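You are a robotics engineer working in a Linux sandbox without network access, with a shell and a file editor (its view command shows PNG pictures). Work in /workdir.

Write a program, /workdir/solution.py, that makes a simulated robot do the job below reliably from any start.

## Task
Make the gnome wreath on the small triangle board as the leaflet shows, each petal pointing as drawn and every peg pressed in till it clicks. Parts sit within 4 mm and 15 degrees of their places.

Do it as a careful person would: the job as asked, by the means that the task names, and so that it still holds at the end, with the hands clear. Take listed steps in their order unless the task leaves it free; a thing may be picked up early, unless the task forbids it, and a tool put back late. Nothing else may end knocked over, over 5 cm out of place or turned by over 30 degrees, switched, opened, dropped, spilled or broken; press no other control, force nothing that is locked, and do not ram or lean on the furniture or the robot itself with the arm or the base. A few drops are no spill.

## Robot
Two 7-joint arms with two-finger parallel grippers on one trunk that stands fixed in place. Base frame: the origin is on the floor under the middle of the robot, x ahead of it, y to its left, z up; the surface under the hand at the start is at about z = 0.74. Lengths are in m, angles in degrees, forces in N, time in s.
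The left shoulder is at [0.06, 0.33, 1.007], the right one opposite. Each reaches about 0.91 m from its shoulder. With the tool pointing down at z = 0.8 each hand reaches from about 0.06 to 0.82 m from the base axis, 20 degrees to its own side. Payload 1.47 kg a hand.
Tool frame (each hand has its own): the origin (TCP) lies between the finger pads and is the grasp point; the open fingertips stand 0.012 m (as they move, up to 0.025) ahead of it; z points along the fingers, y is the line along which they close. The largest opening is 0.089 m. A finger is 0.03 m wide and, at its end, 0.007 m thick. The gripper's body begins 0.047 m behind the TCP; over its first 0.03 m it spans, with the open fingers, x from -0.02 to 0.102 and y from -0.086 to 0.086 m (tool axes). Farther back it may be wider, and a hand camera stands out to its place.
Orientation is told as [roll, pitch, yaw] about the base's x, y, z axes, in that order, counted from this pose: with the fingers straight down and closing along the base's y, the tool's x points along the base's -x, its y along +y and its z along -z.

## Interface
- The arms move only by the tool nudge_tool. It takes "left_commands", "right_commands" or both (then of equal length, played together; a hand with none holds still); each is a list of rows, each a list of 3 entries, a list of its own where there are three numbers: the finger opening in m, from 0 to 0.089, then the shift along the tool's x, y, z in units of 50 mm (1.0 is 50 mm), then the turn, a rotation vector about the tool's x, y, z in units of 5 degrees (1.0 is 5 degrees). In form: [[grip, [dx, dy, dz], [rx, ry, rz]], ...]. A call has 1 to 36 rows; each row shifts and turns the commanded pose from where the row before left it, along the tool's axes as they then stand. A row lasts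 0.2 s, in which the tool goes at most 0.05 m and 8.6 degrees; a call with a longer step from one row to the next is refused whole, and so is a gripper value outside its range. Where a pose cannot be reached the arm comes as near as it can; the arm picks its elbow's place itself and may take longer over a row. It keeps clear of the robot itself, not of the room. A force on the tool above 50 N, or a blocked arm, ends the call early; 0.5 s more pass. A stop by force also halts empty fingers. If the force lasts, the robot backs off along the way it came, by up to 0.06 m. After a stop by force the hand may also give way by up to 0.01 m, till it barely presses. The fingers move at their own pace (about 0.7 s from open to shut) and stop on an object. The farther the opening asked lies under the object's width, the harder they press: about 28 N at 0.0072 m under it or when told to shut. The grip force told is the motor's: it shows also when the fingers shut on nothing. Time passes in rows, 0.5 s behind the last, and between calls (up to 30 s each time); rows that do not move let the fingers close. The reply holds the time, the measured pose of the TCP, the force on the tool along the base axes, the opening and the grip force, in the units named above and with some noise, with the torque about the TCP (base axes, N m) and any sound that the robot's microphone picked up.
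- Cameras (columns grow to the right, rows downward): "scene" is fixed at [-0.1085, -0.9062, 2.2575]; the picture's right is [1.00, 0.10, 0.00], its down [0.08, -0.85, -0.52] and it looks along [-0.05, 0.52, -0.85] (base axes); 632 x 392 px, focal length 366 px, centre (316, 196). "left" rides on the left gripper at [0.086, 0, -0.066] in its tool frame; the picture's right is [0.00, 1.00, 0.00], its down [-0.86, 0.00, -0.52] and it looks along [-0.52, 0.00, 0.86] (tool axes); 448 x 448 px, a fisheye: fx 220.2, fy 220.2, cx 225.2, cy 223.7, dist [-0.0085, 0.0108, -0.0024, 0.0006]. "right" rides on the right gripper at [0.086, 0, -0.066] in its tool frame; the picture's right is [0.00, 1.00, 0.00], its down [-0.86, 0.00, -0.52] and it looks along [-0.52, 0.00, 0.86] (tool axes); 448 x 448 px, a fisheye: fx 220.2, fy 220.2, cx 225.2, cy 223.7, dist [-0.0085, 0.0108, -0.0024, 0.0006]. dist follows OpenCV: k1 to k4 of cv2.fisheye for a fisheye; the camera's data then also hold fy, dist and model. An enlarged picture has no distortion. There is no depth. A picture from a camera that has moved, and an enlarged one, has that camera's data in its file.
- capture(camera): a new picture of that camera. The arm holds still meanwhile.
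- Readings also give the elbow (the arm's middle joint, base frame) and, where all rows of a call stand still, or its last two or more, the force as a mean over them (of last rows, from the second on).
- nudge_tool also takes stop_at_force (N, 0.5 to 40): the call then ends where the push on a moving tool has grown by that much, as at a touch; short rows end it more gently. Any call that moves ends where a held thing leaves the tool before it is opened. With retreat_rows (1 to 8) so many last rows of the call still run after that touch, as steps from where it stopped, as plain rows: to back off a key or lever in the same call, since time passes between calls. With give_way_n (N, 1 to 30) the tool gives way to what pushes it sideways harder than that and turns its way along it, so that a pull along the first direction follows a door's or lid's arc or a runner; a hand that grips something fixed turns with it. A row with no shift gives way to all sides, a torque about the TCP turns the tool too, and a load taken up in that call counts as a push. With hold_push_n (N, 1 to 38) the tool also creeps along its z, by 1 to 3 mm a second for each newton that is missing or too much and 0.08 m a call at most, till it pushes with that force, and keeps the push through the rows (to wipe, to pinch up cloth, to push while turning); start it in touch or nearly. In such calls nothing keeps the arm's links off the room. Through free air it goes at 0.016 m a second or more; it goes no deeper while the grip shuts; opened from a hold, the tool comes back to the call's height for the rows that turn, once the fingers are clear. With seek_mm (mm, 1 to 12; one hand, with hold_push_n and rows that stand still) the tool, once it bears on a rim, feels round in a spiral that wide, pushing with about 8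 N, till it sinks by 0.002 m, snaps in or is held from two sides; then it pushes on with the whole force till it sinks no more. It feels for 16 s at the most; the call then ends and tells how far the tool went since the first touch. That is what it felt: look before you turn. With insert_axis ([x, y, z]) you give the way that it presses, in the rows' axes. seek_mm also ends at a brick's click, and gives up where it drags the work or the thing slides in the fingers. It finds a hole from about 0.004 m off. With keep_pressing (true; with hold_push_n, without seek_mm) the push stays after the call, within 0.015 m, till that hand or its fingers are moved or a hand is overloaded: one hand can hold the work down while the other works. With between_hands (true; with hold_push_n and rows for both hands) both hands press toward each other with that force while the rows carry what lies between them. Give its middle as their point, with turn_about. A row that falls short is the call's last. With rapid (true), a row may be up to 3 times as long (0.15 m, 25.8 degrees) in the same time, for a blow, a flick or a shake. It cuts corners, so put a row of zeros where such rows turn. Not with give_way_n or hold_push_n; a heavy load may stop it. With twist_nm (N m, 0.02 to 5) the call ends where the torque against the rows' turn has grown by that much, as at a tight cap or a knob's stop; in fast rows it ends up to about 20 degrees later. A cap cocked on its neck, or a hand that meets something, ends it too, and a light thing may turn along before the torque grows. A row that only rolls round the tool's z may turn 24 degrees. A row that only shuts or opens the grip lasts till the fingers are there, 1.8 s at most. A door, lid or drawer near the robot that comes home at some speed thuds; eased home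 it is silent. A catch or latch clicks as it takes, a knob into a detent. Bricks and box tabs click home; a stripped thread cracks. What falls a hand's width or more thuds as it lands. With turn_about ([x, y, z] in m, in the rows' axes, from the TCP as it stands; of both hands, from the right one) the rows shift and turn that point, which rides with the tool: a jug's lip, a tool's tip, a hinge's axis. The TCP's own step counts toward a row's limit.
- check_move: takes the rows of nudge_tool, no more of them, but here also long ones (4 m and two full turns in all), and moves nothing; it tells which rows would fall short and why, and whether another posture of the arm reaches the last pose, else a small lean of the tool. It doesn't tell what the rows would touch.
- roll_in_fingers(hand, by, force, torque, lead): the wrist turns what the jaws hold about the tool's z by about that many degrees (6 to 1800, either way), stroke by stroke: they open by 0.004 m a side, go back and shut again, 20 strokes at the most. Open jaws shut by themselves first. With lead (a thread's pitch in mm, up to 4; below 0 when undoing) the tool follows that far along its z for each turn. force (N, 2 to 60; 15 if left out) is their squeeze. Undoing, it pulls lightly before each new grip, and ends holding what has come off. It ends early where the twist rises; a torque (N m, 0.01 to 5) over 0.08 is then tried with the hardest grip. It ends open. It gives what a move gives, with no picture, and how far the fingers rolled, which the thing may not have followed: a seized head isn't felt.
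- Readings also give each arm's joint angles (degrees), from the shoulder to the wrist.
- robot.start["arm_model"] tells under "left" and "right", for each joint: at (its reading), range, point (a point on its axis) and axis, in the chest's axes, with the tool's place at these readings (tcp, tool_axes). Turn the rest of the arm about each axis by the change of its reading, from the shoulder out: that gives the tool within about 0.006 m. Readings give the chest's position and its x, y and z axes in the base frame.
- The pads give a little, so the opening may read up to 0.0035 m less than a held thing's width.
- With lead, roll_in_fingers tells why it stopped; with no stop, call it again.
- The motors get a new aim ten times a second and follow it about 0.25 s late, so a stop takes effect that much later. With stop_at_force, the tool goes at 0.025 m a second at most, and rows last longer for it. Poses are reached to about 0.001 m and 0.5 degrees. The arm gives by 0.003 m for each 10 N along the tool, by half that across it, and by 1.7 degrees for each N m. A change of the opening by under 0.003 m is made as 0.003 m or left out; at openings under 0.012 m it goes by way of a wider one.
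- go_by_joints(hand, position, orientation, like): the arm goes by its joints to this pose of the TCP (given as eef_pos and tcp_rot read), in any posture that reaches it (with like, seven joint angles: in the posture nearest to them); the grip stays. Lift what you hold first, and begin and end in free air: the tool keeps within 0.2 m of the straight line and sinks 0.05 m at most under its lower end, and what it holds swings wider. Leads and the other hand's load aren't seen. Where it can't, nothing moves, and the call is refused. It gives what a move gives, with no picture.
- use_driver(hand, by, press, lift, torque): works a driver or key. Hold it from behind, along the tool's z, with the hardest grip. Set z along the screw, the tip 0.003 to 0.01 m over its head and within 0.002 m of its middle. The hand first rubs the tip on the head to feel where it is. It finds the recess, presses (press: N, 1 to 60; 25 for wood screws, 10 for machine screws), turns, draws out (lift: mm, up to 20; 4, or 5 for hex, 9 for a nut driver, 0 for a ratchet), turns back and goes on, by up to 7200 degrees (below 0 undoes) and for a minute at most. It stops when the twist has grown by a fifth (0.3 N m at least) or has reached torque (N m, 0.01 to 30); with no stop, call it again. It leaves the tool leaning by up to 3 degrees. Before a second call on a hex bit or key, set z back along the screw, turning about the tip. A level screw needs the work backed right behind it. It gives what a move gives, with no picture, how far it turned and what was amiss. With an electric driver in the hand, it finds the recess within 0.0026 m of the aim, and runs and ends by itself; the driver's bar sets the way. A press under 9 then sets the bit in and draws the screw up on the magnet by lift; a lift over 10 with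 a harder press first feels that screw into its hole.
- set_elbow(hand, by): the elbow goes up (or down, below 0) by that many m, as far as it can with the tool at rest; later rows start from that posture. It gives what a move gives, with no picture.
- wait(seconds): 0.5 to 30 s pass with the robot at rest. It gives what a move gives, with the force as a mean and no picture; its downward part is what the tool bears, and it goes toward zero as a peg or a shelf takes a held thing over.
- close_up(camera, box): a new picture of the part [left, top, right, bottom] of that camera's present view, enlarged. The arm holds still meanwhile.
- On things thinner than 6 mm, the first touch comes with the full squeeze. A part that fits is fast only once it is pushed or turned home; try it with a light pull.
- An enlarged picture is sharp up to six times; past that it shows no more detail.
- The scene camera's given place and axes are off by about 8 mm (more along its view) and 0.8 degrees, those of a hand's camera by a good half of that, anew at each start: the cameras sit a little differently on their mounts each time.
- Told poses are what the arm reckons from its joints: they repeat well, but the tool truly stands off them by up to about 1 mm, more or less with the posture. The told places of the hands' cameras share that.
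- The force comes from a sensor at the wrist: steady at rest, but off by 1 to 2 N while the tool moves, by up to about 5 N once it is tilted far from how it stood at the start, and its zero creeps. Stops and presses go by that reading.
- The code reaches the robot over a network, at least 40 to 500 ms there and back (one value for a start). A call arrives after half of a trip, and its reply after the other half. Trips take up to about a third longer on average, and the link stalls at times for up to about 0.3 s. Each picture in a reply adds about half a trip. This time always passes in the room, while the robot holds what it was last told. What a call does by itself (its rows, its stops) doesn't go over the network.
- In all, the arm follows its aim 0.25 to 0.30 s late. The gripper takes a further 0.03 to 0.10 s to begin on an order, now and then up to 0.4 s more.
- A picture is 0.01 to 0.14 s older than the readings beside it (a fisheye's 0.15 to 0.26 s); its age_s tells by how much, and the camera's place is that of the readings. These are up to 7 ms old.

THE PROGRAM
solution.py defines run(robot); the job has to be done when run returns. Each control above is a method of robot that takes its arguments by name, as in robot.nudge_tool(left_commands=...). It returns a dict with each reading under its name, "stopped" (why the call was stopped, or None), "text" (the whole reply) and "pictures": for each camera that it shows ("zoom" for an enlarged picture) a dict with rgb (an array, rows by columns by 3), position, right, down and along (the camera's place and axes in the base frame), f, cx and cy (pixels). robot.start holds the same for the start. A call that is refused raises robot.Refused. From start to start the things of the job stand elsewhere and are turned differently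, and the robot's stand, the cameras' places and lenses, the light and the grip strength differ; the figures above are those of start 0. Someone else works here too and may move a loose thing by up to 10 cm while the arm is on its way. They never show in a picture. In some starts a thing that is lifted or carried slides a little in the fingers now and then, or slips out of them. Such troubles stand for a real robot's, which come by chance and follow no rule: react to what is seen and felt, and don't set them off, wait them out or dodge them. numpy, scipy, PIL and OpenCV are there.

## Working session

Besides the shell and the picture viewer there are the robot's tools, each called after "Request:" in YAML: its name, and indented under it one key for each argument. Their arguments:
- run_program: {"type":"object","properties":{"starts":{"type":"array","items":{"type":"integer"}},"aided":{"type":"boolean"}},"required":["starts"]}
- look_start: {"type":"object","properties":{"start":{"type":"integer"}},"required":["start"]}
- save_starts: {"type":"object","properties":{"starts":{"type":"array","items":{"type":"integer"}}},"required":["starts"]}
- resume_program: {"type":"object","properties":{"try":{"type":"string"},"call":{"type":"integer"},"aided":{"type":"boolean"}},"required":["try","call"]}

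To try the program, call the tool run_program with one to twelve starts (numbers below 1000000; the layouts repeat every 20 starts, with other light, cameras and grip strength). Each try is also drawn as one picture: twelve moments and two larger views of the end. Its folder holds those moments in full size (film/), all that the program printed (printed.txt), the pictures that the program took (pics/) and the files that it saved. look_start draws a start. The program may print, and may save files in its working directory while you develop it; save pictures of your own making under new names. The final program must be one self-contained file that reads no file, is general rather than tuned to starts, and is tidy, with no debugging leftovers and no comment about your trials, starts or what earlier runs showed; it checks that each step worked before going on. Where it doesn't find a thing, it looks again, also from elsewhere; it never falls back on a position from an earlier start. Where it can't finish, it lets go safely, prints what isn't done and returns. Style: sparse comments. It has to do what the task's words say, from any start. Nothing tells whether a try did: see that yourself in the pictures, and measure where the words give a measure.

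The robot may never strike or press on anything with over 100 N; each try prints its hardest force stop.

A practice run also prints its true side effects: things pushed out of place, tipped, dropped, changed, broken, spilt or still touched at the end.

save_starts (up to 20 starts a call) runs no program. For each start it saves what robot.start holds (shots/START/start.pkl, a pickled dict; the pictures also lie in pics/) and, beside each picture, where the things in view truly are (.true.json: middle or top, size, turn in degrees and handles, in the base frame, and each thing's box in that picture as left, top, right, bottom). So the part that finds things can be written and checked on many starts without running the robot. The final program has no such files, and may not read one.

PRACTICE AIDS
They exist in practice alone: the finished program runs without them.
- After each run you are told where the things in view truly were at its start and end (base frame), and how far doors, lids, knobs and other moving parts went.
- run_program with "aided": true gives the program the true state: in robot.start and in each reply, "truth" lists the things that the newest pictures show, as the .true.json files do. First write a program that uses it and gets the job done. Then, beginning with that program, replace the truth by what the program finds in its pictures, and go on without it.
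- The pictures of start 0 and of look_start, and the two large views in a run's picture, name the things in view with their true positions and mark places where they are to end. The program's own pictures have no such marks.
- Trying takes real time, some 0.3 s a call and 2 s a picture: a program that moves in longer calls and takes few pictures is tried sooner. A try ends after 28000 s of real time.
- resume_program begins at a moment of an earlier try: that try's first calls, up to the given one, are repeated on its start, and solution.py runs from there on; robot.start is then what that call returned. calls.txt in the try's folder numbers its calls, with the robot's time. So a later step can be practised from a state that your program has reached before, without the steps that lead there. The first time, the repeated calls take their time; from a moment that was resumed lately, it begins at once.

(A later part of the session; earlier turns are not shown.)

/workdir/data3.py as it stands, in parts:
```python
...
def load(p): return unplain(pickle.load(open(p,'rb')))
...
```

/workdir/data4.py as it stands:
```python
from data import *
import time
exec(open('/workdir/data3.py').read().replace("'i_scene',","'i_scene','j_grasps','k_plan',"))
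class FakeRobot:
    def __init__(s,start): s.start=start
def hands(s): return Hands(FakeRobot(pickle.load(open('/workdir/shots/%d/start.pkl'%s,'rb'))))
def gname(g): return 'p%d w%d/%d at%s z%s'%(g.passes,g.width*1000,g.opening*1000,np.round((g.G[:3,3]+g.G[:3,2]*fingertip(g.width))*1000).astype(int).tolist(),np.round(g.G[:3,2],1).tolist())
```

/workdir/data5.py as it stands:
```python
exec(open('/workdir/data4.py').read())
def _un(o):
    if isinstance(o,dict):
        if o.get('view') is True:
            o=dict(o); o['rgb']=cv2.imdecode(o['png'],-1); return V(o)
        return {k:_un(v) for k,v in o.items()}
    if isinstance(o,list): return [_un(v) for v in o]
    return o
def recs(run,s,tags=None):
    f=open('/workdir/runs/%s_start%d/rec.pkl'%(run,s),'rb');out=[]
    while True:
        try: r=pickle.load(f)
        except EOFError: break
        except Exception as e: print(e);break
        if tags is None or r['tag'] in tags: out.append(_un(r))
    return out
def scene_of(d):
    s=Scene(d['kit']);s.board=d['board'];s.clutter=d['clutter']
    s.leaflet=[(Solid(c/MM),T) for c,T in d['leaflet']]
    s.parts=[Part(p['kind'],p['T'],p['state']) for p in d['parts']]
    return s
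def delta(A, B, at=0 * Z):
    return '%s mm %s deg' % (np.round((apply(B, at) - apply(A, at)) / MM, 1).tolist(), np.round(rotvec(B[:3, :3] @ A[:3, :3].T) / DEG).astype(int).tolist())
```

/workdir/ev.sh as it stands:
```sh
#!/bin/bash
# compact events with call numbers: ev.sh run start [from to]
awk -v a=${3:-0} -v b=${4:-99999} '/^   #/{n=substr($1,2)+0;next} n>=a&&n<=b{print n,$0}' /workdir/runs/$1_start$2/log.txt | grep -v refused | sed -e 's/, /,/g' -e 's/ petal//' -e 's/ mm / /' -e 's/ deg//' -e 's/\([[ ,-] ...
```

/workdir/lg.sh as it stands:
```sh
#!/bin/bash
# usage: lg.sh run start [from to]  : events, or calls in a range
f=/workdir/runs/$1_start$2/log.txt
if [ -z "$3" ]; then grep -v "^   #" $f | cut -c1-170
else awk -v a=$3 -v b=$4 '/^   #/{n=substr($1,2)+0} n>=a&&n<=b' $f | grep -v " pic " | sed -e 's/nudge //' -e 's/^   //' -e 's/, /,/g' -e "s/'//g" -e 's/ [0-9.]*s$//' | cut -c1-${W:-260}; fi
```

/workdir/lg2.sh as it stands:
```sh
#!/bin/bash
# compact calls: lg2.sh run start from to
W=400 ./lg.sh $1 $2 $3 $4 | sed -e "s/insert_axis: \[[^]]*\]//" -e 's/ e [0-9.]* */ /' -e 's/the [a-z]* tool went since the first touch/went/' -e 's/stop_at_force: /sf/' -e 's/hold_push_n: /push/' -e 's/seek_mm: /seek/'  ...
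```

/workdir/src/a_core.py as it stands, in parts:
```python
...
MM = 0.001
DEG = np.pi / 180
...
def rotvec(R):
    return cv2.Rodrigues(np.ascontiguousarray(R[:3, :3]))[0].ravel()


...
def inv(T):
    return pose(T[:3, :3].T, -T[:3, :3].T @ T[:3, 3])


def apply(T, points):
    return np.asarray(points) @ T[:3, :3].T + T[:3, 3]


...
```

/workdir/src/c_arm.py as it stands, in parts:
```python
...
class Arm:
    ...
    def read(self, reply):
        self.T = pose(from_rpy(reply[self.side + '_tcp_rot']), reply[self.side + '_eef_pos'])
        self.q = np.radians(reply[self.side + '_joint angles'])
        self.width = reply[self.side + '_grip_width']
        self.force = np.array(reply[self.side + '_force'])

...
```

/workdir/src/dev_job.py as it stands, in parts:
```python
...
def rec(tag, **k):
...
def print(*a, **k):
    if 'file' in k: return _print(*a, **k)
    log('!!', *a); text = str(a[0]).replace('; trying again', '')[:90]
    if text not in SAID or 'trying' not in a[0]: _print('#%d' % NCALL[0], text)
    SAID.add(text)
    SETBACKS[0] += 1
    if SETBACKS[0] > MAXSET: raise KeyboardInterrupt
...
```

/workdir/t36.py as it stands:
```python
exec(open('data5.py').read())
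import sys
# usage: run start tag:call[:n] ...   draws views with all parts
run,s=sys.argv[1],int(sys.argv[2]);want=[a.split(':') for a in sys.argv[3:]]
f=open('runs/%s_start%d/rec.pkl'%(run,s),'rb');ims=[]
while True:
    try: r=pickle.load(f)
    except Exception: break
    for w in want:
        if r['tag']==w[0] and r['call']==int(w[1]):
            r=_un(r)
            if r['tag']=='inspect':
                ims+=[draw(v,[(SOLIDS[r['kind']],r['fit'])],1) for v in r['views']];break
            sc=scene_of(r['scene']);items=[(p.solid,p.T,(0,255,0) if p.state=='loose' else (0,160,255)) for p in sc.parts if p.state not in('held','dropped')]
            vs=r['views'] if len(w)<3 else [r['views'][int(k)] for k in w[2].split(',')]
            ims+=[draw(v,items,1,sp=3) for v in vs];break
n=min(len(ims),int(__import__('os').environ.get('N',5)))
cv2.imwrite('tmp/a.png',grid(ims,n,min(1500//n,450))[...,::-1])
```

View /workdir/tmp/a.png

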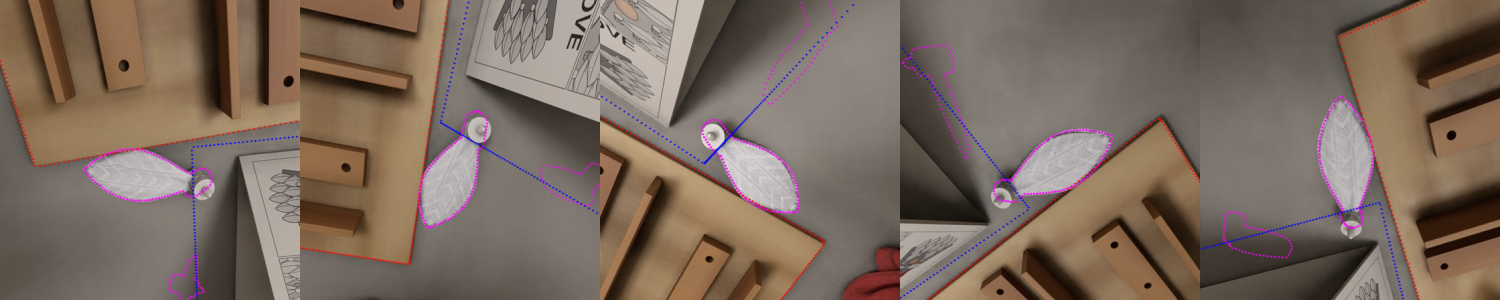

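```bash
cd /workdir && cat > t38.py <<'EOF'
exec(open('data5.py').read())
import re
for d in sorted(glob.glob('runs/028_start*')+glob.glob('runs/024_start*')+glob.glob('runs/019_start*'),key=lambda d:int(d.split('start')[1])%20):
    try: r=pickle.load(open(d+'/rec.pkl','rb'))
    except Exception: continue
    sc=r['scene']
    if not sc['leaflet']: print(d,'none');continue
    c,T=sc['leaflet'][0];U=inv(sc['kit'])@T
    foot=c[:,0].min()+.004;top=c[c[:,2].argmax()]
    ends=apply(U,[[foot,c[:,1].min()+.005,0],[foot,c[:,1].max()-.005,0]])
    print(int(d.split('start')[1])%20,d[5:],'yaw %.0f'%(rotvec(U)[2]/DEG),'slope %.0f'%(np.arctan2(.24,top[0]-foot)/DEG),'w %.0f'%((np.ptp(c[:,1])-.01)/MM),(ends[:,:2]/MM).round().astype(int).tolist())
EOF
export OMP_NUM_THREADS=1 OPENBLAS_NUM_THREADS=1; timeout 300 python3 t38.py
```

```text
0 019_start20 yaw 6 slope 60 w 422 [[255, -302], [211, 118]]
1 028_start41 yaw -13 slope 60 w 422 [[191, -223], [286, 188]]
1 024_start21 yaw -12 slope 60 w 437 [[190, -240], [281, 188]]
2 028_start42 yaw 4 slope 60 w 422 [[213, -176], [184, 245]]
2 019_start22 yaw 4 slope 60 w 440 [[214, -193], [184, 246]]
3 019_start23 yaw -1 slope 60 w 422 [[201, -174], [209, 248]]
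4 028_start44 yaw -0 slope 60 w 422 [[242, -240], [243, 182]]
4 024_start24 yaw -0 slope 60 w 421 [[243, -239], [243, 182]]
5 019_start25 yaw 5 slope 60 w 503 [[223, -190], [180, 311]]
6 024_start26 yaw -12 slope 65 w 425 [[202, -201], [291, 214]]
7 028_start27 yaw -2 slope 60 w 453 [[205, -264], [221, 190]]
7 019_start27 yaw -2 slope 60 w 435 [[207, -241], [222, 193]]
8 024_start28 yaw 1 slope 60 w 429 [[215, -299], [208, 130]]
9 028_start49 yaw 11 slope 60 w 421 [[267, -292], [187, 122]]
9 024_start29 yaw 11 slope 60 w 421 [[267, -292], [187, 122]]
10 024_start30 yaw 1 slope 60 w 432 [[202, -298], [194, 134]]
11 019_start31 yaw -0 slope 60 w 501 [[185, -270], [185, 231]]
12 024_start32 yaw 7 slope 60 w 422 [[236, -291], [185, 128]]
13 028_start53 yaw -1 slope 60 w 429 [[224, -233], [232, 196]]
13 024_start33 yaw -1 slope 60 w 420 [[226, -226], [233, 195]]
15 028_start55 yaw 2 slope 60 w 422 [[231, -245], [216, 177]]
15 019_start35 yaw 3 slope 60 w 422 [[235, -245], [213, 176]]
17 028_start57 yaw -1 slope 60 w 422 [[213, -121], [220, 301]]
18 028_start38 yaw -3 slope 60 w 432 [[183, -303], [205, 129]]
18 028_start58 yaw -4 slope 60 w 454 [[177, -323], [209, 130]]
18 024_start38 yaw -3 slope 60 w 432 [[183, -303], [205, 129]]
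19 024_start39 yaw -6 slope 60 w 421 [[198, -220], [242, 199]]
```

View /workdir/shots/18/pics/000_scene.png

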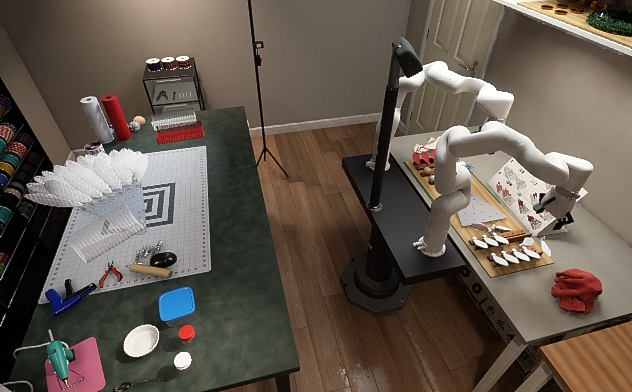

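```bash
cd /workdir && ./ev.sh 028 57 340 1000 | grep -v -e '===' -e BOARD -e PRESS | cut -c1-100 | head -84
```

```text
340 INS .55 w12.7 [1.7,-.8,.5] [3,1,-2]
360 EXAMINE white [ .577 -.232 .772] True [.1,,-.4] [1,-2,0]
360 PICK white loose [ .577 -.232 .772] right p1 w11/27 at[58,-8,38] z[-.2,-1,-.1] t14
362 LAST .79 [.2,-.2,-] [0,0,0]
368 !! the white is caught on something
369 PICK white racked [ .441 -.359 .782] right p0 w17/33 at[-5,0,6] z[,,-1] t0
371 LAST .34 [2.2,-.8,-] [0,0,2]
385 INS .54 w18.1 [6.2,-.1,-1.3] [0,0,0]
395 PICK white racked [ .469 -.252 .782] right p0 w17/33 at[-5,0,6] z[,,-1] t0
397 LAST .53 [-.1,1.9,] [0,0,3]
411 INS .59 w16.4 [4.1,-.1,-1.5] [0,0,0]
430 EXAMINE white [ .581 -.228 .771] True [-.4,5,-.5] [-6,2,0]
430 PICK white racked [ .496 -.359 .782] right p0 w17/33 at[-5,0,6] z[,,-1] t0
432 LAST .51 [.1,1.8,-] [0,0,3]
446 INS .55 w16.4 [3.6,-.1,-1.9] [0,-1,0]
454 PICK white racked [ .415 -.251 .782] right p0 w17/33 at[-5,0,6] z[,,-1] t0
456 LAST .66 [1.9,3.9,-] [0,0,-1]
470 INS .60 w14.0 [1.3,-.1,-1.9] [0,-1,0]
479 PICK white racked [ .362 -.249 .782] right p0 w17/33 at[-5,0,6] z[,,-1] t0
481 LAST .66 [1,2,-] [0,0,0]
495 INS .58 w12.7 [1,-.1,-1.9] [0,1,0]
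501 PICK brim racked [.498 .322 .775] left p0 w31/47 at[0,0,11] z[,,-1] t0
505 LAST .66 [-1,,-] [0,0,0]
519 INS .67 w18.8 [-1,-.1,-.2] [0,0,0]
528 PICK nose racked [.337 .322 .778] left p0 w41/57 at[0,0,11] z[,,-1] t0
530 LAST .88 [-1.9,-.7,-] [0,0,0]
544 INS .85 w24.8 [-.7,-,-.8] [0,0,0]
552 PICK white loose [ .581 -.228 .771] right p1 w11/27 at[58,-8,38] z[-.2,-1,-.1] t10
556 LAST .73 [-.5,-.1,-] [0,0,0]
562 !! the white is caught on something
574 EXAMINE white [ .586 -.224 .771] True [1.6,4.4,1.5] [1,0,2]
574 PICK white loose [ .586 -.224 .771] right p1 w11/27 at[56,-7,37] z[-.5,-.9,-.2] t30
576 LAST .76 [-1.1,.4,] [0,0,0]
582 !! the white is caught on something
583 PICK white racked [ .388 -.355 .782] right p0 w17/33 at[-5,0,6] z[,,-1] t0
585 LAST .17 [-2.7,.1,] [0,0,5]
585 !! the white isn't where it was
608 LOOKFOR [ .388 -.355 .782] 0 ['white']
608 EXAMINE white [ .388 -.355 .782] False [,,] [0,0,0]
622 LOOKFOR [.553 .513 .769] 0 ['white']
634 LOOKFOR [.47 .565 .759] 0 ['white']
646 LOOKFOR [.402 .572 .767] 0 ['white']
658 EXAMINE white [ .585 -.221 .771] True [2.2,4.2,.6] [0,0,2]
658 PICK white loose [ .585 -.221 .771] right p1 w11/27 at[58,-8,38] z[-.2,-1,-.1] t10
661 LAST .69 [-.2,-.1,-] [0,0,0]
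667 !! the white is caught on something
679 EXAMINE white [ .583 -.218 .771] True [.8,3.8,.8] [1,0,2]
679 PICK white loose [ .583 -.218 .771] right p1 w11/20 at[58,-8,38] z[-.2,-1,-.1] t17 skew 16
681 LAST .75 [-.2,-.1,] [0,0,0]
683 !! the right hand met something on its way in
695 EXAMINE white [ .583 -.218 .771] True [.1,.2,-.2] [0,0,1]
695 PICK white loose [ .583 -.218 .771] right p1 w11/20 at[56,-7,37] z[-.5,-.9,-.2] t30
697 LAST .66 [-.7,.3,] [0,0,0]
703 !! the white is caught on something
715 EXAMINE white [ .582 -.215 .771] True [1.9,4.1,1] [1,0,1]
715 DRAG white [ .582 -.215 .771]
731 EXAMINE white [ .582 -.215 .772] True [,-.1,.4] [1,0,0]
731 PICK white loose [ .582 -.215 .772] right p1 w11/27 at[58,-8,38] z[-.2,-1,-.1] t17 skew 16
733 LAST .72 [.5,.1,-] [0,0,-1]
739 !! the white is caught on something
762 LOOKFOR [ .579 -.217 .769] 0 ['white']
762 EXAMINE white [ .579 -.217 .769] False [,,] [0,0,0]
776 LOOKFOR [.403 .572 .766] 0 ['white']
788 LOOKFOR [.498 .534 .79 ] 0 ['white']
800 LOOKFOR [.551 .525 .757] 0 ['white']
812 LOOKFOR [ .398 -.349 .783] 1 ['white']
824 EXAMINE white [ .396 -.338 .782] True [-.1,-,-.2] [0,0,0]
824 PICK white loose [ .396 -.338 .782] right p0 w17/33 at[-5,0,6] z[,,-1] t0
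826 LAST .71 [.1,.6,-] [0,0,0]
840 INS .55 w12.7 [.5,.2,-1.2] [0,0,0]
857 LOOKFOR [ .291 -.328 .764] 0 ['white']
871 LOOKFOR [.654 .048 .803] 0 ['white']
885 LOOKFOR [ .553 -.04 .804] 0 ['white']
900 LOOKFOR [.262 .092 .761] 0 ['white']
911 LOOKFOR [.183 .05 .762] 0 ['white']
926 LOOKFOR [ .251 -.175 .754] 0 ['white']
942 LOOKFOR [ .183 -.22 .749] 0 ['white']
958 LOOKFOR [ .142 -.292 .757] 0 ['white']
973 LOOKFOR [.577 .569 .772] 0 ['white']
986 LOOKFOR [.256 .493 .755] 0 ['white']
```

```bash
cd /workdir && ./lg2.sh 028 57 360 369 | cut -c1-170; ./lg2.sh 028 57 556 562 | cut -c1-170;./lg2.sh 028 57 716 721 | cut -c1-170; export OMP_NUM_THREADS=1 OPENBLAS_NUM_THREADS=1; timeout 300 python3 t37.py 028 57 360
```

```text
EXAMINE white petal [ 0.577 -.232  0.772] True [.1,.0,-.4] mm [1,-2,0] deg
PICK white petal loose [ 0.577 -.232  0.772] right p1 w11/27 at[58,-8,38] z[-.2,-1.0,-.1] tilt 14 skew 0
#361 811.1 r 29  [.6094,-.2699,.8531] [-9.6,-11.1,159.2] F [.3,.0,-.7] w.0267  
LAST 0.79 [.2,-.2,-.0] mm [0,0,0] deg
#363 812.6 r 2  [.6039,-.2609,.8147] [-9.6,-11.2,158.7] F [.5,-.1,-.6] w.0267  
#364 814.6 r 6 {sf8} [.6019,-.2553,.7863] [-9.5,-11.0,158.7] F [.8,-2.1,.4] w.0272  
#365 820.7 r 3  [.6002,-.2593,.7852] [-8.5,-11.0,158.7] F [-.7,-7.1,-.1] w.0136  
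#366 822.3 r 5 {sf12} [.6058,-.2548,.7854] [-8.3,-10.7,159.2] F [1.8,-1.0,-8.1] w.0136  {stopped in row 4 (right hand): "the force on the tool changed by as much as was a
#367 824.7 r 3  [.6057,-.2546,.7854] [-7.6,-10.6,159.4] F [.4,.0,-.7] w.0244  
#368 826.1 r 3  [.6103,-.2681,.8471] [-9.5,-11.0,159.1] F [.3,.1,-.9] w.0244  
!! the white petal is caught on something; trying again
#369 827.8 r 5  [.6171,-.2791,.8958] [-9.5,-11.0,159.0] F [.3,.0,-.6] w.0244  
PICK white petal racked [ 0.441 -.359  0.782] right p0 w17/33 at[-5,0,6] z[.0,.0,-1.0] tilt 0 skew 0
LAST 0.73 [-.5,-.1,-.0] mm [0,0,0] deg
#557 1234.4 r 2  [.6099,-.2496,.8159] [1.4,10.8,-21.9] F [-.6,.6,-.5] w.0267  
#558 1236.4 r 6 {sf8} [.6042,-.2472,.7867] [1.4,10.8,-21.9] F [-.6,.8,-.6] w.0267  
#559 1242.5 r 3  [.6037,-.2524,.7866] [.8,10.7,-21.7] F [-2.3,-4.7,.2] w.0125  
#560 1244.0 r 5 {sf12} [.61,-.2493,.7861] [.7,10.5,-21.2] F [2.2,2.0,-6.1] w.012  {stopped in row 4 (right hand): "the force on the tool changed by as much as was asked; 
#561 1246.0 r 3  [.61,-.2492,.7861] [.5,10.5,-21.5] F [-.6,.7,-.8] w.0224  
#562 1247.4 r 3  [.6187,-.2547,.8452] [.9,11.1,-21.4] F [-.7,.7,-.9] w.0224  
!! the white petal is caught on something; trying again
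#716 1609.4 r 17  [.5826,-.2251,.8557] [.0,.1,-168.8] F [-.2,1.2,-.9] w.0  
#717 1614.1 r 25 {sf6} [.5828,-.2248,.8145] [.1,.0,-168.8] F [-.6,1.1,-.1] w.0  {stopped in row 20 (right hand): "the force on the tool changed by as much as was asked; t
#718 1615.3 r 2  [.5829,-.2248,.8145] [.1,.0,-168.8] F [-.7,1.3,1.6] w.0  
#719 1616.5 r 8 {sf8} [.5846,-.2241,.8145] [.0,.1,-168.8] F [.2,2.5,1.0] w.0  {stopped in row 2 (right hand): "the force on the tool changed by as much as was asked; the 
#720 1617.7 r 2  [.5842,-.2248,.8632] [.0,.1,-168.8] F [-.3,1.1,-1.3] w.0  
#721 1623.4 r 17  [.5818,-.2151,.909] [.0,.2,69.8] F [-.4,1.2,-1.1] w.0888  
white petal [ 0.54  -0.139  0.776] stem 21 n0 sc 0.00 tr 0.00 merit -inf col 0.00 overlap 6.1 table 5.0 [4.2, 6.1, -90.2] False
white petal [ 0.577 -0.232  0.772] stem 98 n5 sc 0.71 tr 0.77 merit 53.0 col 0.79 overlap 3.1 table -9.2 [3.1, -90.2, -127.0] True
white petal [ 0.474 -0.244  0.794] stem 105 n1 sc 0.54 tr 0.62 merit 10.8 col 0.88 overlap 3.2 table -9.6 [3.2, -109.7, -160.6] True
```

View /workdir/tmp/a.png

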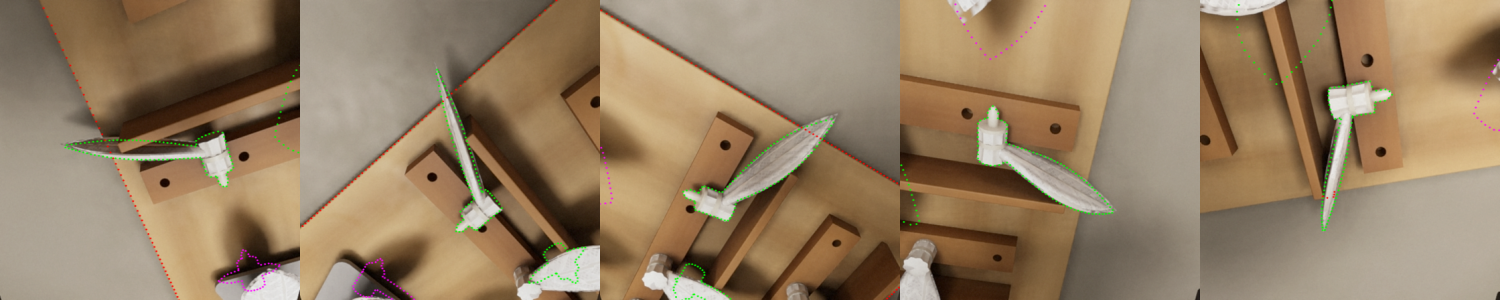

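```bash
cd /workdir && ./lg2.sh 028 27 444 450 | cut -c1-150; export OMP_NUM_THREADS=1 OPENBLAS_NUM_THREADS=1; N=5 timeout 300 python3 t36.py 028 27 examine:444 lookfor:648; cp tmp/a.png tmp/b.png; timeout 300 python3 t37.py 028 27 648; grep -n "50 N\|force" runs/028_start27/log.txt | grep -v "as was asked" | grep STOP | cut -c1-200
```

```text
EXAMINE white petal [ 0.548 -.365  0.762] True [.1,-.0,-.9] mm [1,0,0] deg
PICK white petal loose [ 0.548 -.365  0.762] right p1 w43/59 at[44,0,36] z[-.4,.0,.9] tilt 11 skew 0
#445 866.0 r 16  [.5756,-.3719,.8417] [4.3,-11.0,153.6] F [-.6,-1.3,.1] w.0588  
LAST 0.67 [.5,-.7,.0] mm [0,0,0] deg
#447 867.1 r 2  [.5677,-.371,.8029] [4.2,-10.8,153.6] F [-.5,-1.4,.5] w.0588  
#448 868.9 r 6 {sf8} [.5626,-.3705,.7735] [4.5,-10.4,154.1] F [-.5,-1.2,.1] w.0588  
#449 870.5 r 3  [.5646,-.3699,.7772] [4.3,-10.4,154.1] F [-.4,.3,6.8] w.0  
#450 872.6 r 3  [.5646,-.3697,.7773] [4.2,-10.4,154.1] F [-.8,-1.2,.1] w.0588  
!! the fingers didnt close on the white petal as meant; trying again
white petal [ 0.529 -0.439  0.747] stem 35 n5 sc 0.22 tr 0.30 merit 1.9 col 0.64 overlap 5.2 table 5.2 [-4.3, -286.4, -181.2] False
white petal [ 0.515 -0.395  0.763] stem 166 n5 sc 0.69 tr 0.78 merit 48.7 col 0.95 overlap 1.1 table -4.4 [1.1, -233.0, -126.7] True
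white petal [ 0.464 -0.407  0.764] stem 93 n5 sc 0.16 tr 0.21 merit -3.6 col 0.33 overlap 3.8 table -0.2 [3.8, -275.6, -173.0] False
671:   #572 1075.5 nudge r 3  [0.5381, -0.3981, 0.7809] [-2.8, -8.9, 112.6] F [1.2, -0.9, 2.0] w 0.0 q [-15, 21, 5, 122, 11, 39, 47] e 1.2611 {'stops so far': '1, the hardest at 50 N', 'stopped in row
693:   #590 1104.6 nudge r 3  [0.5285, -0.4042, 0.7789] [1.3, 9.5, -79.6] F [-1.4, -0.7, 2.7] w 0.0 q [-17, 20, 6, 125, 11, 37, -121] e 1.2642 {'stops so far': '2, the hardest at 50 N', 'stopped in ro
715:   #608 1133.1 nudge r 3  [0.5221, -0.4083, 0.7783] [-0.3, -10.0, 91.7] F [-0.8, -0.1, 2.1] w 0.0 q [-27, 19, 14, 126, 8, 36, 68] e 1.2648 {'stops so far': '3, the hardest at 50 N', 'stopped in ro
```

View /workdir/tmp/b.png

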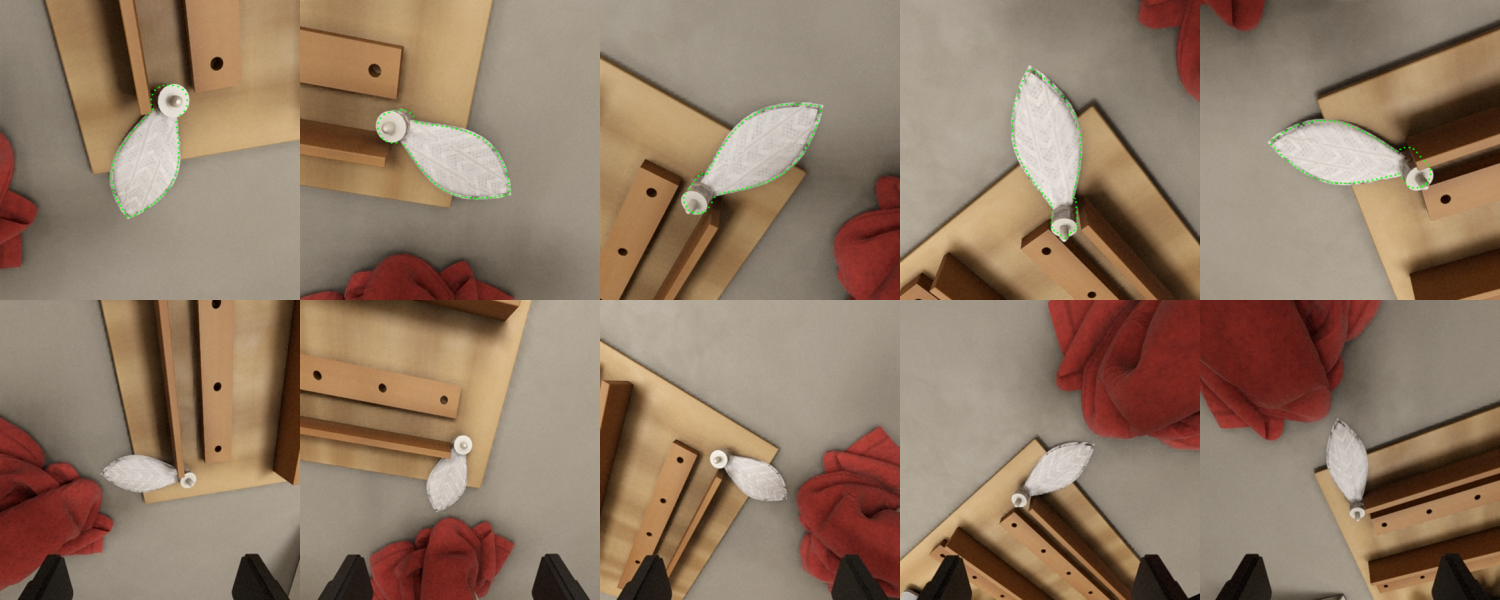

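```bash
cd /workdir && ./ev.sh 028 42 535 860 | cut -c1-100 | head -70; grep -n "STOP" runs/028_start42/log.txt | grep -v "as was asked" | cut -c1-260
```

```text
544 EXAMINE red [.601 .336 .762] True [1,.1,.4] [1,2,-1]
544 PICK red loose [.601 .336 .762] left p1 w43/59 at[44,0,36] z[-.4,,.9] t16
546 LAST .73 [.3,.1,] [0,0,0]
550 !! the fingers didn't close on the red as meant
551 PICK red racked [.5 .322 .782] left p0 w17/33 at[-5,0,6] z[,,-1] t0
553 LAST .58 [.3,1,-] [0,0,1]
567 INS .74 w14.8 [2,.3,-.4] [0,0,0]
567 PRESS left t0 goal [.4621 .0197 .7914]
569 BOARD .88 [-.6,,] [0,0,0]
575 === FILL red [-23,75,]
575 PICK red racked [.44 .322 .782] left p0 w17/33 at[-5,0,6] z[,,-1] t0
577 LAST .63 [-.5,.6,-] [0,0,0]
591 INS .68 w15.2 [2.4,-.1,.3] [0,-1,0]
591 PRESS left t1 goal [.4151 .0199 .7932]
593 BOARD .88 [.2,.2,-] [0,0,0]
604 === FILL red [,35,]
604 PICK red racked [.38 .322 .782] left p0 w25/41 at[2,0,6] z[,,-1] t0
606 LAST .71 [.3,.5,-] [0,0,0]
620 INS .67 w20.8 [1.6,-.1,.5] [0,-3,0]
620 PRESS left t3 goal [ .4388 -.0121 .7927]
622 BOARD .87 [.2,.8,] [0,0,0]
628 TAMP red
630 LAST .65 [-2.4,.3,] [0,0,0]
635 === FILL red [46,35,]
649 EXAMINE red [.3 .374 .767] True [.6,.4,-2.2] [2,1,0]
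649 PICK red loose [.3 .374 .767] left p1 w11/27 at[58,8,38] z[-.2,1,-.1] t9 skew 16
651 LAST .75 [-.5,-.6,-] [0,0,0]
665 INS .70 w3.6 [.3,-.7,-6] [0,6,-1]
665 HO left p0 w25/41 at[2,0,6] z[,,-1] t51 51
684 INS .71 w20.4 [-2.2,-.1,1] [0,-1,1]
684 PRESS right t0 goal [ .4851 -.012 .7934]
686 BOARD .69 [1,.7,-] [0,0,0]
693 TAMP red
698 LAST .59 [-.6,1.1,] [0,0,1]
703 === FILL red [-46,35,]
728 LOOKFOR [.601 .336 .762] 0 ['red']
728 EXAMINE red [.601 .336 .762] False [,,] [0,0,0]
742 LOOKFOR [ .63 -.601 .756] 0 ['red']
754 LOOKFOR [ .547 -.628 .799] 0 ['red']
767 LOOKFOR [.453 .488 .784] 0 ['red']
850 STOCK 2 19 ['red'] [ .4407 -.0518 .7616] [('red petal',[.64,-.59,.77]),('red petal',[.61,-.57,.7
643:   #549 1082.7 nudge l 3  [0.6172, 0.3463, 0.7895] [-11.0, -11.0, -127.4] F [0.7, 0.4, 5.3] w 0.004 q [5, 41, -10, 86, 8, 68, 44] e 1.1929 {'stops so far': '1, the hardest at 50 N', 'stopped in row 2 (left hand)': 'the force on the tool passed its limit at
1695:   #1514 2852.5 nudge l 10  [0.4999, 0.0192, 0.8868] [-26.8, 49.8, 56.8] F [0.1, 0.2, -0.4] w 0.0 q [26, 14, -7, 125, 79, 53, -150] e 1.2779 {'heard': 'thud', 'stops so far': '1, the hardest at 50 N', 'stopped in row 7 (left hand)': 'the held thing left t
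```

```bash
cd /workdir && ./ev.sh 028 42 850 1660 | grep -v "LOOKFOR.* 0 \[" | cut -c1-100 | head -30; export OMP_NUM_THREADS=1 OPENBLAS_NUM_THREADS=1; N=5 timeout 300 python3 t36.py 028 42 examine:544 lookfor:728; cp tmp/a.png tmp/b.png; timeout 300 python3 t37.py 028 42 728; for r in 019 024 028; do for d in runs/${r}_start*; do s=${d##*start}; ./ev.sh $r $s | grep -A2 "PICK.*w43" | grep -v -e LAST -e '^--' | awk '{printf "%s ", $2=="PICK"?"|":$2" "$4" "$5}'; done; done
```

```text
850 STOCK 2 19 ['red'] [ .4407 -.0518 .7616] [('red petal',[.64,-.59,.77]),('red petal',[.61,-.57,.7
1228 STOCK 2 19 ['red'] [ .4369 -.0568 .7616] [('red petal',[.61,-.58,.79]),('red petal',[.63,-.58,.
1489 LOOKFOR [.52 .038 .739] 1 []
1500 EXAMINE red [.462 .074 .803] True [-1.9,-3.8,3.4] [-6,9,0]
1500 PICK red loose [.462 .074 .803] left p0 w25/41 at[2,0,6] z[,,-1] t39 skew 16
1502 LAST .39 [1.9,.4,-] [0,0,2]
1514 !! the red slipped out
1537 LOOKFOR [.5 .019 .759] 2 []
1537 EXAMINE red [.5 .019 .759] False [,,] [0,0,0]
1559 EXAMINE red [.458 .056 .781] False [,,] [0,0,0]
1582 LOOKFOR [ .496 -.017 .811] 1 []
1582 EXAMINE red [ .496 -.017 .811] False [,,] [0,0,0]
1604 LOOKFOR [ .533 -.053 .785] 1 []
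1604 EXAMINE red [ .533 -.053 .785] False [,,] [0,0,0]
1626 EXAMINE red [ .494 -.018 .81 ] False [,,] [0,0,0]
1637 LOOKFOR [ .533 -.053 .783] 1 []
1637 !! Giving up: too many tries at a red.
1651 !! Not pressed in: 1 x red,1 x red petal,1 x pompom,1 x snowflake
| !! white slipped | !! fingers didn't | INS w4.3 [-105.7,-8.2,-19.6] | !! fingers didn't | !! fingers didn't | !! fingers didn't | !! fingers didn't | !! fingers didn't | !! fingers didn't | !! fingers didn't | !! white slipped 
```

View /workdir/tmp/b.png

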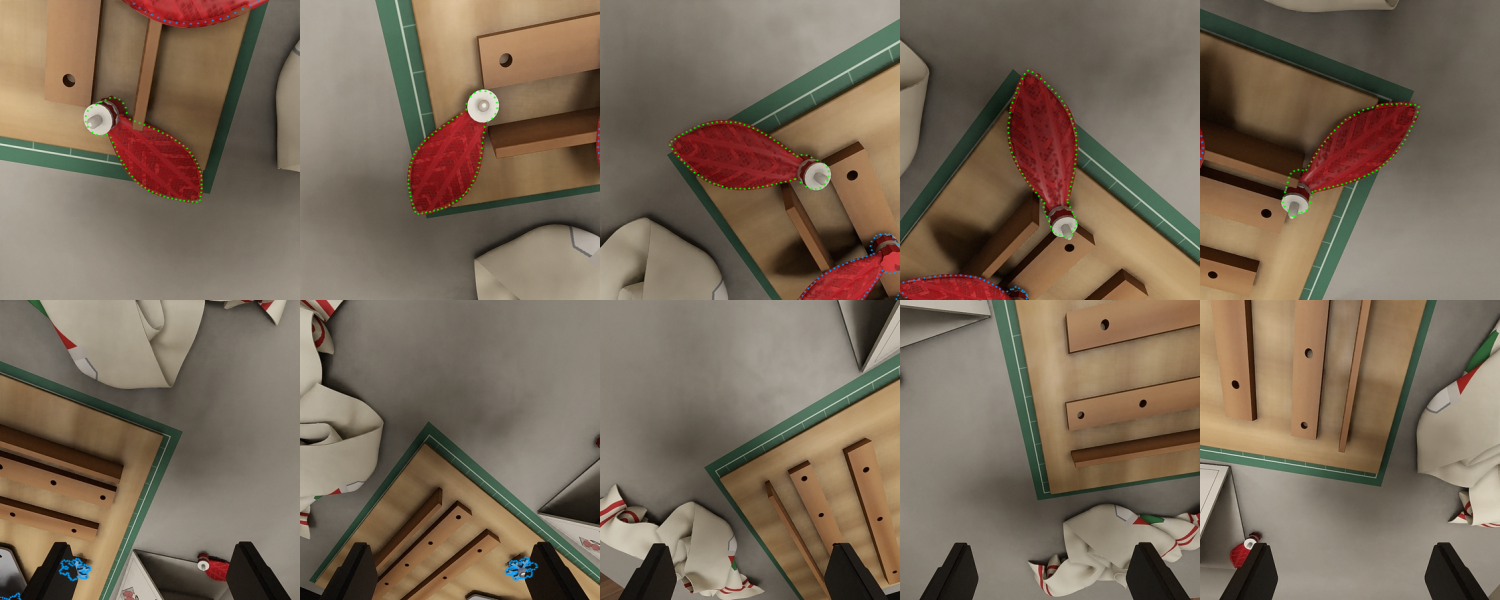

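```bash
cd /workdir && ./lg2.sh 028 38 296 305 | cut -c1-150; ./ev.sh 028 38 670 720; ./ev.sh 028 38 905 1000;  ./ev.sh 028 44 755 845; ./ev.sh 028 55 555 600
```

```text
#297 579.5 r 11  [.5803,-.467,.9654] [.2,-.1,-79.8] F [.1,.5,-.1] w.0888  
#299 581.0 set_e r 0 {by: 0.3} [.5797,-.4672,.9651] [.0,.1,-79.9] F [-.1,.4,.1] w.0888  {right OOR: row 1}  SHORT
#300 583.9 r 11  [.5805,-.4667,.9649] [.0,-.1,-10.0] F [.0,.4,-.2] w.0888  
EXAMINE white petal [ 0.581 -.467  0.756] True [-.3,-.2,-.5] mm [0,1,1] deg
PICK white petal loose [ 0.581 -.467  0.756] right p2 w17/33 at[-5,0,10] z[-.7,.0,.7] tilt 38 skew 16
#302 594.0 r 36  [.5908,-.4701,.9828] [15.0,-32.6,92.2] F [-.1,.2,-.1] w.0333  
#303 598.6 r 36  [.6003,-.4732,.935] [19.4,34.1,-29.3] F [.1,.3,-.2] w.0333  {right OOR: row 17 (row 17: joint 7 at its end (1 is at the shoulder); sh
REFUSED nudge_tool nudge_tool was refused (row 1 steps farther than a row can; nothing moved)
!! nudge_tool was refused (row 1 steps farther than a row can; nothing moved); trying again
PICK white petal racked [ 0.282 -.509  0.782] right p0 w17/33 at[-5,0,6] z[.0,.0,-1.0] tilt 0 skew 0
#304 601.0 set_e r 0 {by: 0.3} [.6003,-.4732,.935] [19.5,34.1,-29.3] F [.1,.2,-.2] w.0333  {right OOR: row 1}  SHORT
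#305 602.0 set_e r 0 {by: 0.3} [.6003,-.4732,.9351] [19.5,34.1,-29.3] F [.0,.3,-.1] w.0333  {right OOR: row 1}  SHORT
676 INS .73 w3.9 [-.6,.3,-1.5] [0,1,0]
676 HO right p0 w17/33 at[-5,0,6] z[,,-1] t50 50
689 !! the fingers didn't close on the red as meant
697 INS .72 w3.9 [4.8,-.3,1.5] [0,-1,0]
697 HO right p0 w17/33 at[-5,0,6] z[,,-1] t42 42
706 !! the fingers didn't close on the red as meant
714 INS .73 w3.6 [5.7,.3,1.1] [0,0,0]
714 HO right p0 w17/33 at[-5,0,6] z[,,-1] t50 50
906 === FILL snowflake [,,35]
919 EXAMINE snowflake [.579 .178 .755] True [-,-.3,.3] [-1,-2,0]
919 PICK snowflake loose [.579 .178 .755] left p0 w14/30 at[0,0,5] z[,,-1] t0
921 LAST .84 [.3,-.3,-] [0,0,0]
925 !! the fingers didn't close on the snowflake as meant
948 LOOKFOR [.579 .178 .755] 1 []
948 EXAMINE snowflake [.579 .178 .755] False [,,] [0,0,0]
959 EXAMINE snowflake [.625 .113 .753] True [.1,-.1,-.3] [-19,-23,52]
959 PICK snowflake loose [.625 .113 .753] left p0 w14/30 at[0,0,5] z[,,-1] t28
961 LAST .83 [-.3,.2,-] [0,0,0]
976 INS .78 w13.5 [-,-,-.1] [0,1,0]
976 PRESS left t1 goal [ .3908 -.1054 .827 ]
978 BOARD .81 [.6,-.2,-] [0,0,0]
1000 !! The wreath is done.
756 === FILL snowflake [,,35]
767 EXAMINE snowflake [.577 .276 .754] True [-.1,,-.5] [-1,-1,0]
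767 PICK snowflake loose [.577 .276 .754] left p0 w14/30 at[0,0,5] z[,,-1] t1
769 LAST .84 [.2,-.2,-] [0,0,0]
773 !! the fingers didn't close on the snowflake as meant
796 LOOKFOR [.577 .276 .754] 1 []
796 EXAMINE snowflake [.577 .276 .754] False [,,] [0,0,0]
807 EXAMINE snowflake [.598 .373 .752] True [.1,-,-1.1] [-7,-28,52]
807 PICK snowflake loose [.598 .373 .752] left p0 w14/30 at[0,0,5] z[,,-1] t28
809 LAST .78 [.1,1,] [0,0,0]
823 INS .76 w13.6 [.8,-,-1.1] [0,1,0]
823 PRESS left t0 goal [ .3882 -.0025 .8275]
825 BOARD .80 [-1.4,.2,-] [0,0,0]
845 !! The wreath is done.
566 TAMP brim
568 LAST .07 [.1,-.7,-] [0,0,-1]
568 !! the brim isn't where it was
590 LOOKFOR [.445 .045 .775] 1 []
590 EXAMINE brim [.445 .045 .775] False [,,] [0,0,0]
```

```bash
cd /workdir && Q=1 ./lg2.sh 028 38 300 303 | grep '^#' | cut -c1-250;  ./lg2.sh 028 38 920 925 | grep '^#' | cut -c1-150; ./lg2.sh 028 44 769 773 | grep '^#'| cut -c1-150; ./lg2.sh 028 38 683 690 | grep '^#' | cut -c1-150;./lg2.sh 028 38 702 707 | grep '^#' | cut -c1-150; ./lg2.sh 028 55 553 570 | cut -c1-150;  ./ev.sh 028 55 590 640
```

```text
#300 583.9 r 11  [.5805,-.4667,.9649] [.0,-.1,-10.0] F [.0,.4,-.2] w.0888 q [-60,20,52,100,-17,67,-172] 
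#302 594.0 r 36  [.5908,-.4701,.9828] [15.0,-32.6,92.2] F [-.1,.2,-.1] w.0333 q [-28,43,7,54,17,110,63] 
#303 598.6 r 36  [.6003,-.4732,.935] [19.4,34.1,-29.3] F [.1,.3,-.2] w.0333 q [0,72,-87,46,88,137,175] {right OOR: row 17 (row 17: joint 7 at its end (1 is at the shoulder); short by 0.002 m
#920 2015.5 l 22  [.5807,.1785,.8523] [.5,-.4,145.5] F [.7,-.1,-.5] w.0309  
#922 2016.8 l 2  [.5807,.1785,.8126] [.5,-.5,145.5] F [.8,-.3,-.5] w.0309  
#923 2018.8 l 7 {sf8} [.5795,.1785,.782] [.5,-.5,145.5] F [.6,-.2,-.5] w.0309  
#924 2020.3 l 3  [.5804,.1781,.7829] [.5,-.5,145.5] F [.6,-.1,-.6] w.0  
#925 2021.8 l 3  [.5804,.178,.783] [.5,-.5,145.5] F [.6,-.1,-.7] w.0309  
#770 1499.1 l 2  [.5792,.2748,.8118] [1.2,.2,53.5] F [.1,1.3,.3] w.0308  
#771 1501.0 l 7 {sf8} [.5774,.2764,.7811] [1.1,.7,54.0] F [.0,1.1,.5] w.0308  
#772 1502.6 l 3  [.5773,.2764,.7811] [1.1,.7,54.0] F [.1,1.4,.4] w.0  
#773 1504.0 l 3  [.5773,.2764,.7811] [1.1,.7,54.0] F [.0,1.3,.3] w.0308  
#683 1464.1 l 3  [.4128,-.021,.8768] [-39.6,-35.5,-6.7] F [.7,.8,-.8] w.0225  
#684 1465.6 l 3  [.4128,-.021,.8768] [-39.6,-35.5,-6.7] F [.5,.3,-1.0] w.0327  
#685 1467.7 l 7  [.3495,.0958,.9837] [-39.7,-35.6,-6.6] F [.5,.0,-1.0] w.0327  
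#686 1469.5 set_e l 0 {by: 0.3} [.3495,.095,.9835] [-39.7,-35.5,-6.6] F [.6,.6,-1.1] w.0327  {left OOR: row 1}  SHORT
#687 1477.5 l 36  [.3604,.5287,1.0498] [-.5,1.0,96.7] F [.4,.5,-.9] w.0327  
#688 1478.4 l 1  [.361,.5398,1.0517] [-.3,.0,89.9] F [.8,-.2,-.9] w.0327  
#689 1480.9 go_by l 0  [.3601,.5398,1.0493] [.0,.1,89.8] F [.6,.0,-.7] w.0327  
#690 1486.2 r 23  [.4507,-.0317,.8668] [-54.9,4.2,-177.1] F [.6,.1,-.1] w.0039  
#702 1518.8 l 9 {sf8} [.4076,-.0192,.8677] [42.8,6.5,173.2] F [.5,.4,-.8] w.0327  
#703 1520.5 l 3  [.4079,-.0191,.8676] [42.9,6.5,173.2] F [1.2,.3,-.9] w.0228  
#704 1522.1 l 3  [.4079,-.0191,.8676] [42.9,6.5,173.2] F [.5,.3,-.8] w.0333  
#705 1524.1 l 7  [.4062,.0968,.991] [42.9,6.6,173.2] F [.3,.2,-.9] w.0333  
#706 1528.6 l 15  [.3588,.5391,1.0518] [-.1,.0,90.4] F [.7,-.2,-.7] w.0333  
#707 1534.1 r 24  [.4504,-.0324,.8623] [-55.0,4.2,-177.2] F [.6,.2,-.4] w.0036  
#553 1104.5 l 2  [.4388,.0448,.8143] [.3,-.3,-179.3] F [.1,1.4,5.1] w.0194  
#554 1105.5 l 2  [.4407,.0449,.8116] [.4,-.1,-179.2] F [2.2,1.3,6.4] w.0194  
#555 1106.5 l 2  [.4413,.0446,.8097] [.2,.1,-179.2] F [2.7,.4,6.6] w.0194  
#556 1107.5 l 2  [.4427,.0447,.8068] [.2,.0,-179.2] F [2.5,.2,6.2] w.0194  
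#557 1108.5 l 2  [.4435,.0447,.8036] [.2,.1,-179.2] F [3.8,.0,6.3] w.0194  
#558 1109.6 l 2  [.4436,.0443,.8025] [.1,.1,-179.3] F [-.6,2.1,13.9] w.0194  
#559 1110.6 l 2  [.4439,.044,.8025] [.0,.1,-179.4] F [-4.0,5.0,24.1] w.0198  
#560 1111.6 l 2  [.4444,.0439,.8021] [.3,.5,-179.3] F [-2.6,3.4,28.2] w.0194  
#561 1112.6 l 2  [.4442,.0435,.7976] [.4,.6,-179.4] F [-2.2,2.1,27.2] w.0194  
#562 1113.6 l 2  [.4442,.0439,.7933] [.4,.7,-179.3] F [.0,.5,27.5] w.0194  
#563 1114.6 l 2  [.4442,.0436,.7896] [.3,.7,-179.3] F [.4,1.8,28.3] w.0194  
#564 1115.6 l 2  [.443,.0445,.7899] [-.2,.7,-179.4] F [.0,-.2,.4] w.0194  
#565 1117.0 l 3  [.443,.0445,.7899] [-.2,.7,-179.3] F [.2,.1,.2] w.0426  
#566 1118.2 l 3  [.4424,.0442,.8497] [-.2,.7,-179.4] F [.0,.1,.2] w.0426  
TAMP brim
#567 1122.0 l 16  [.4448,.0448,.8827] [-.1,.1,90.6] F [-.2,.1,.3] w.0  
LAST 0.07 [.1,-.7,-.0] mm [0,0,-1] deg
!! the brim isnt where it was; trying again
#569 1136.0 l 11  [.4447,.0442,.9102] [-.3,-.1,9.9] F [.2,.2,.5] w.0889  
#570 1137.3 l 3  [.4447,.0444,.9112] [-.3,-.1,10.1] F [.1,.3,.3] w.0889  
590 LOOKFOR [.445 .045 .775] 1 []
590 EXAMINE brim [.445 .045 .775] False [,,] [0,0,0]
601 EXAMINE brim [.342 .053 .778] True [-10.8,-16.9,-33.1] [-177,0,-25]
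601 PICK brim loose [.342 .053 .778] left p0 w31/47 at[-35,0,11] z[,,-1] t29
605 LAST .61 [-.6,-.9,-] [0,0,0]
618 INS .59 w19.4 [.4,-.3,1.5] [0,0,0]
618 PRESS left t0 goal [.4049 .0445 .7994]
620 BOARD .84 [-.5,.4,-] [0,0,0]
626 === FILL nose [,-43,]
626 PICK nose racked [.334 .317 .779] left p0 w41/57 at[0,0,11] z[,,-1] t0
629 LAST .86 [.4,-.3,] [0,0,1]
```

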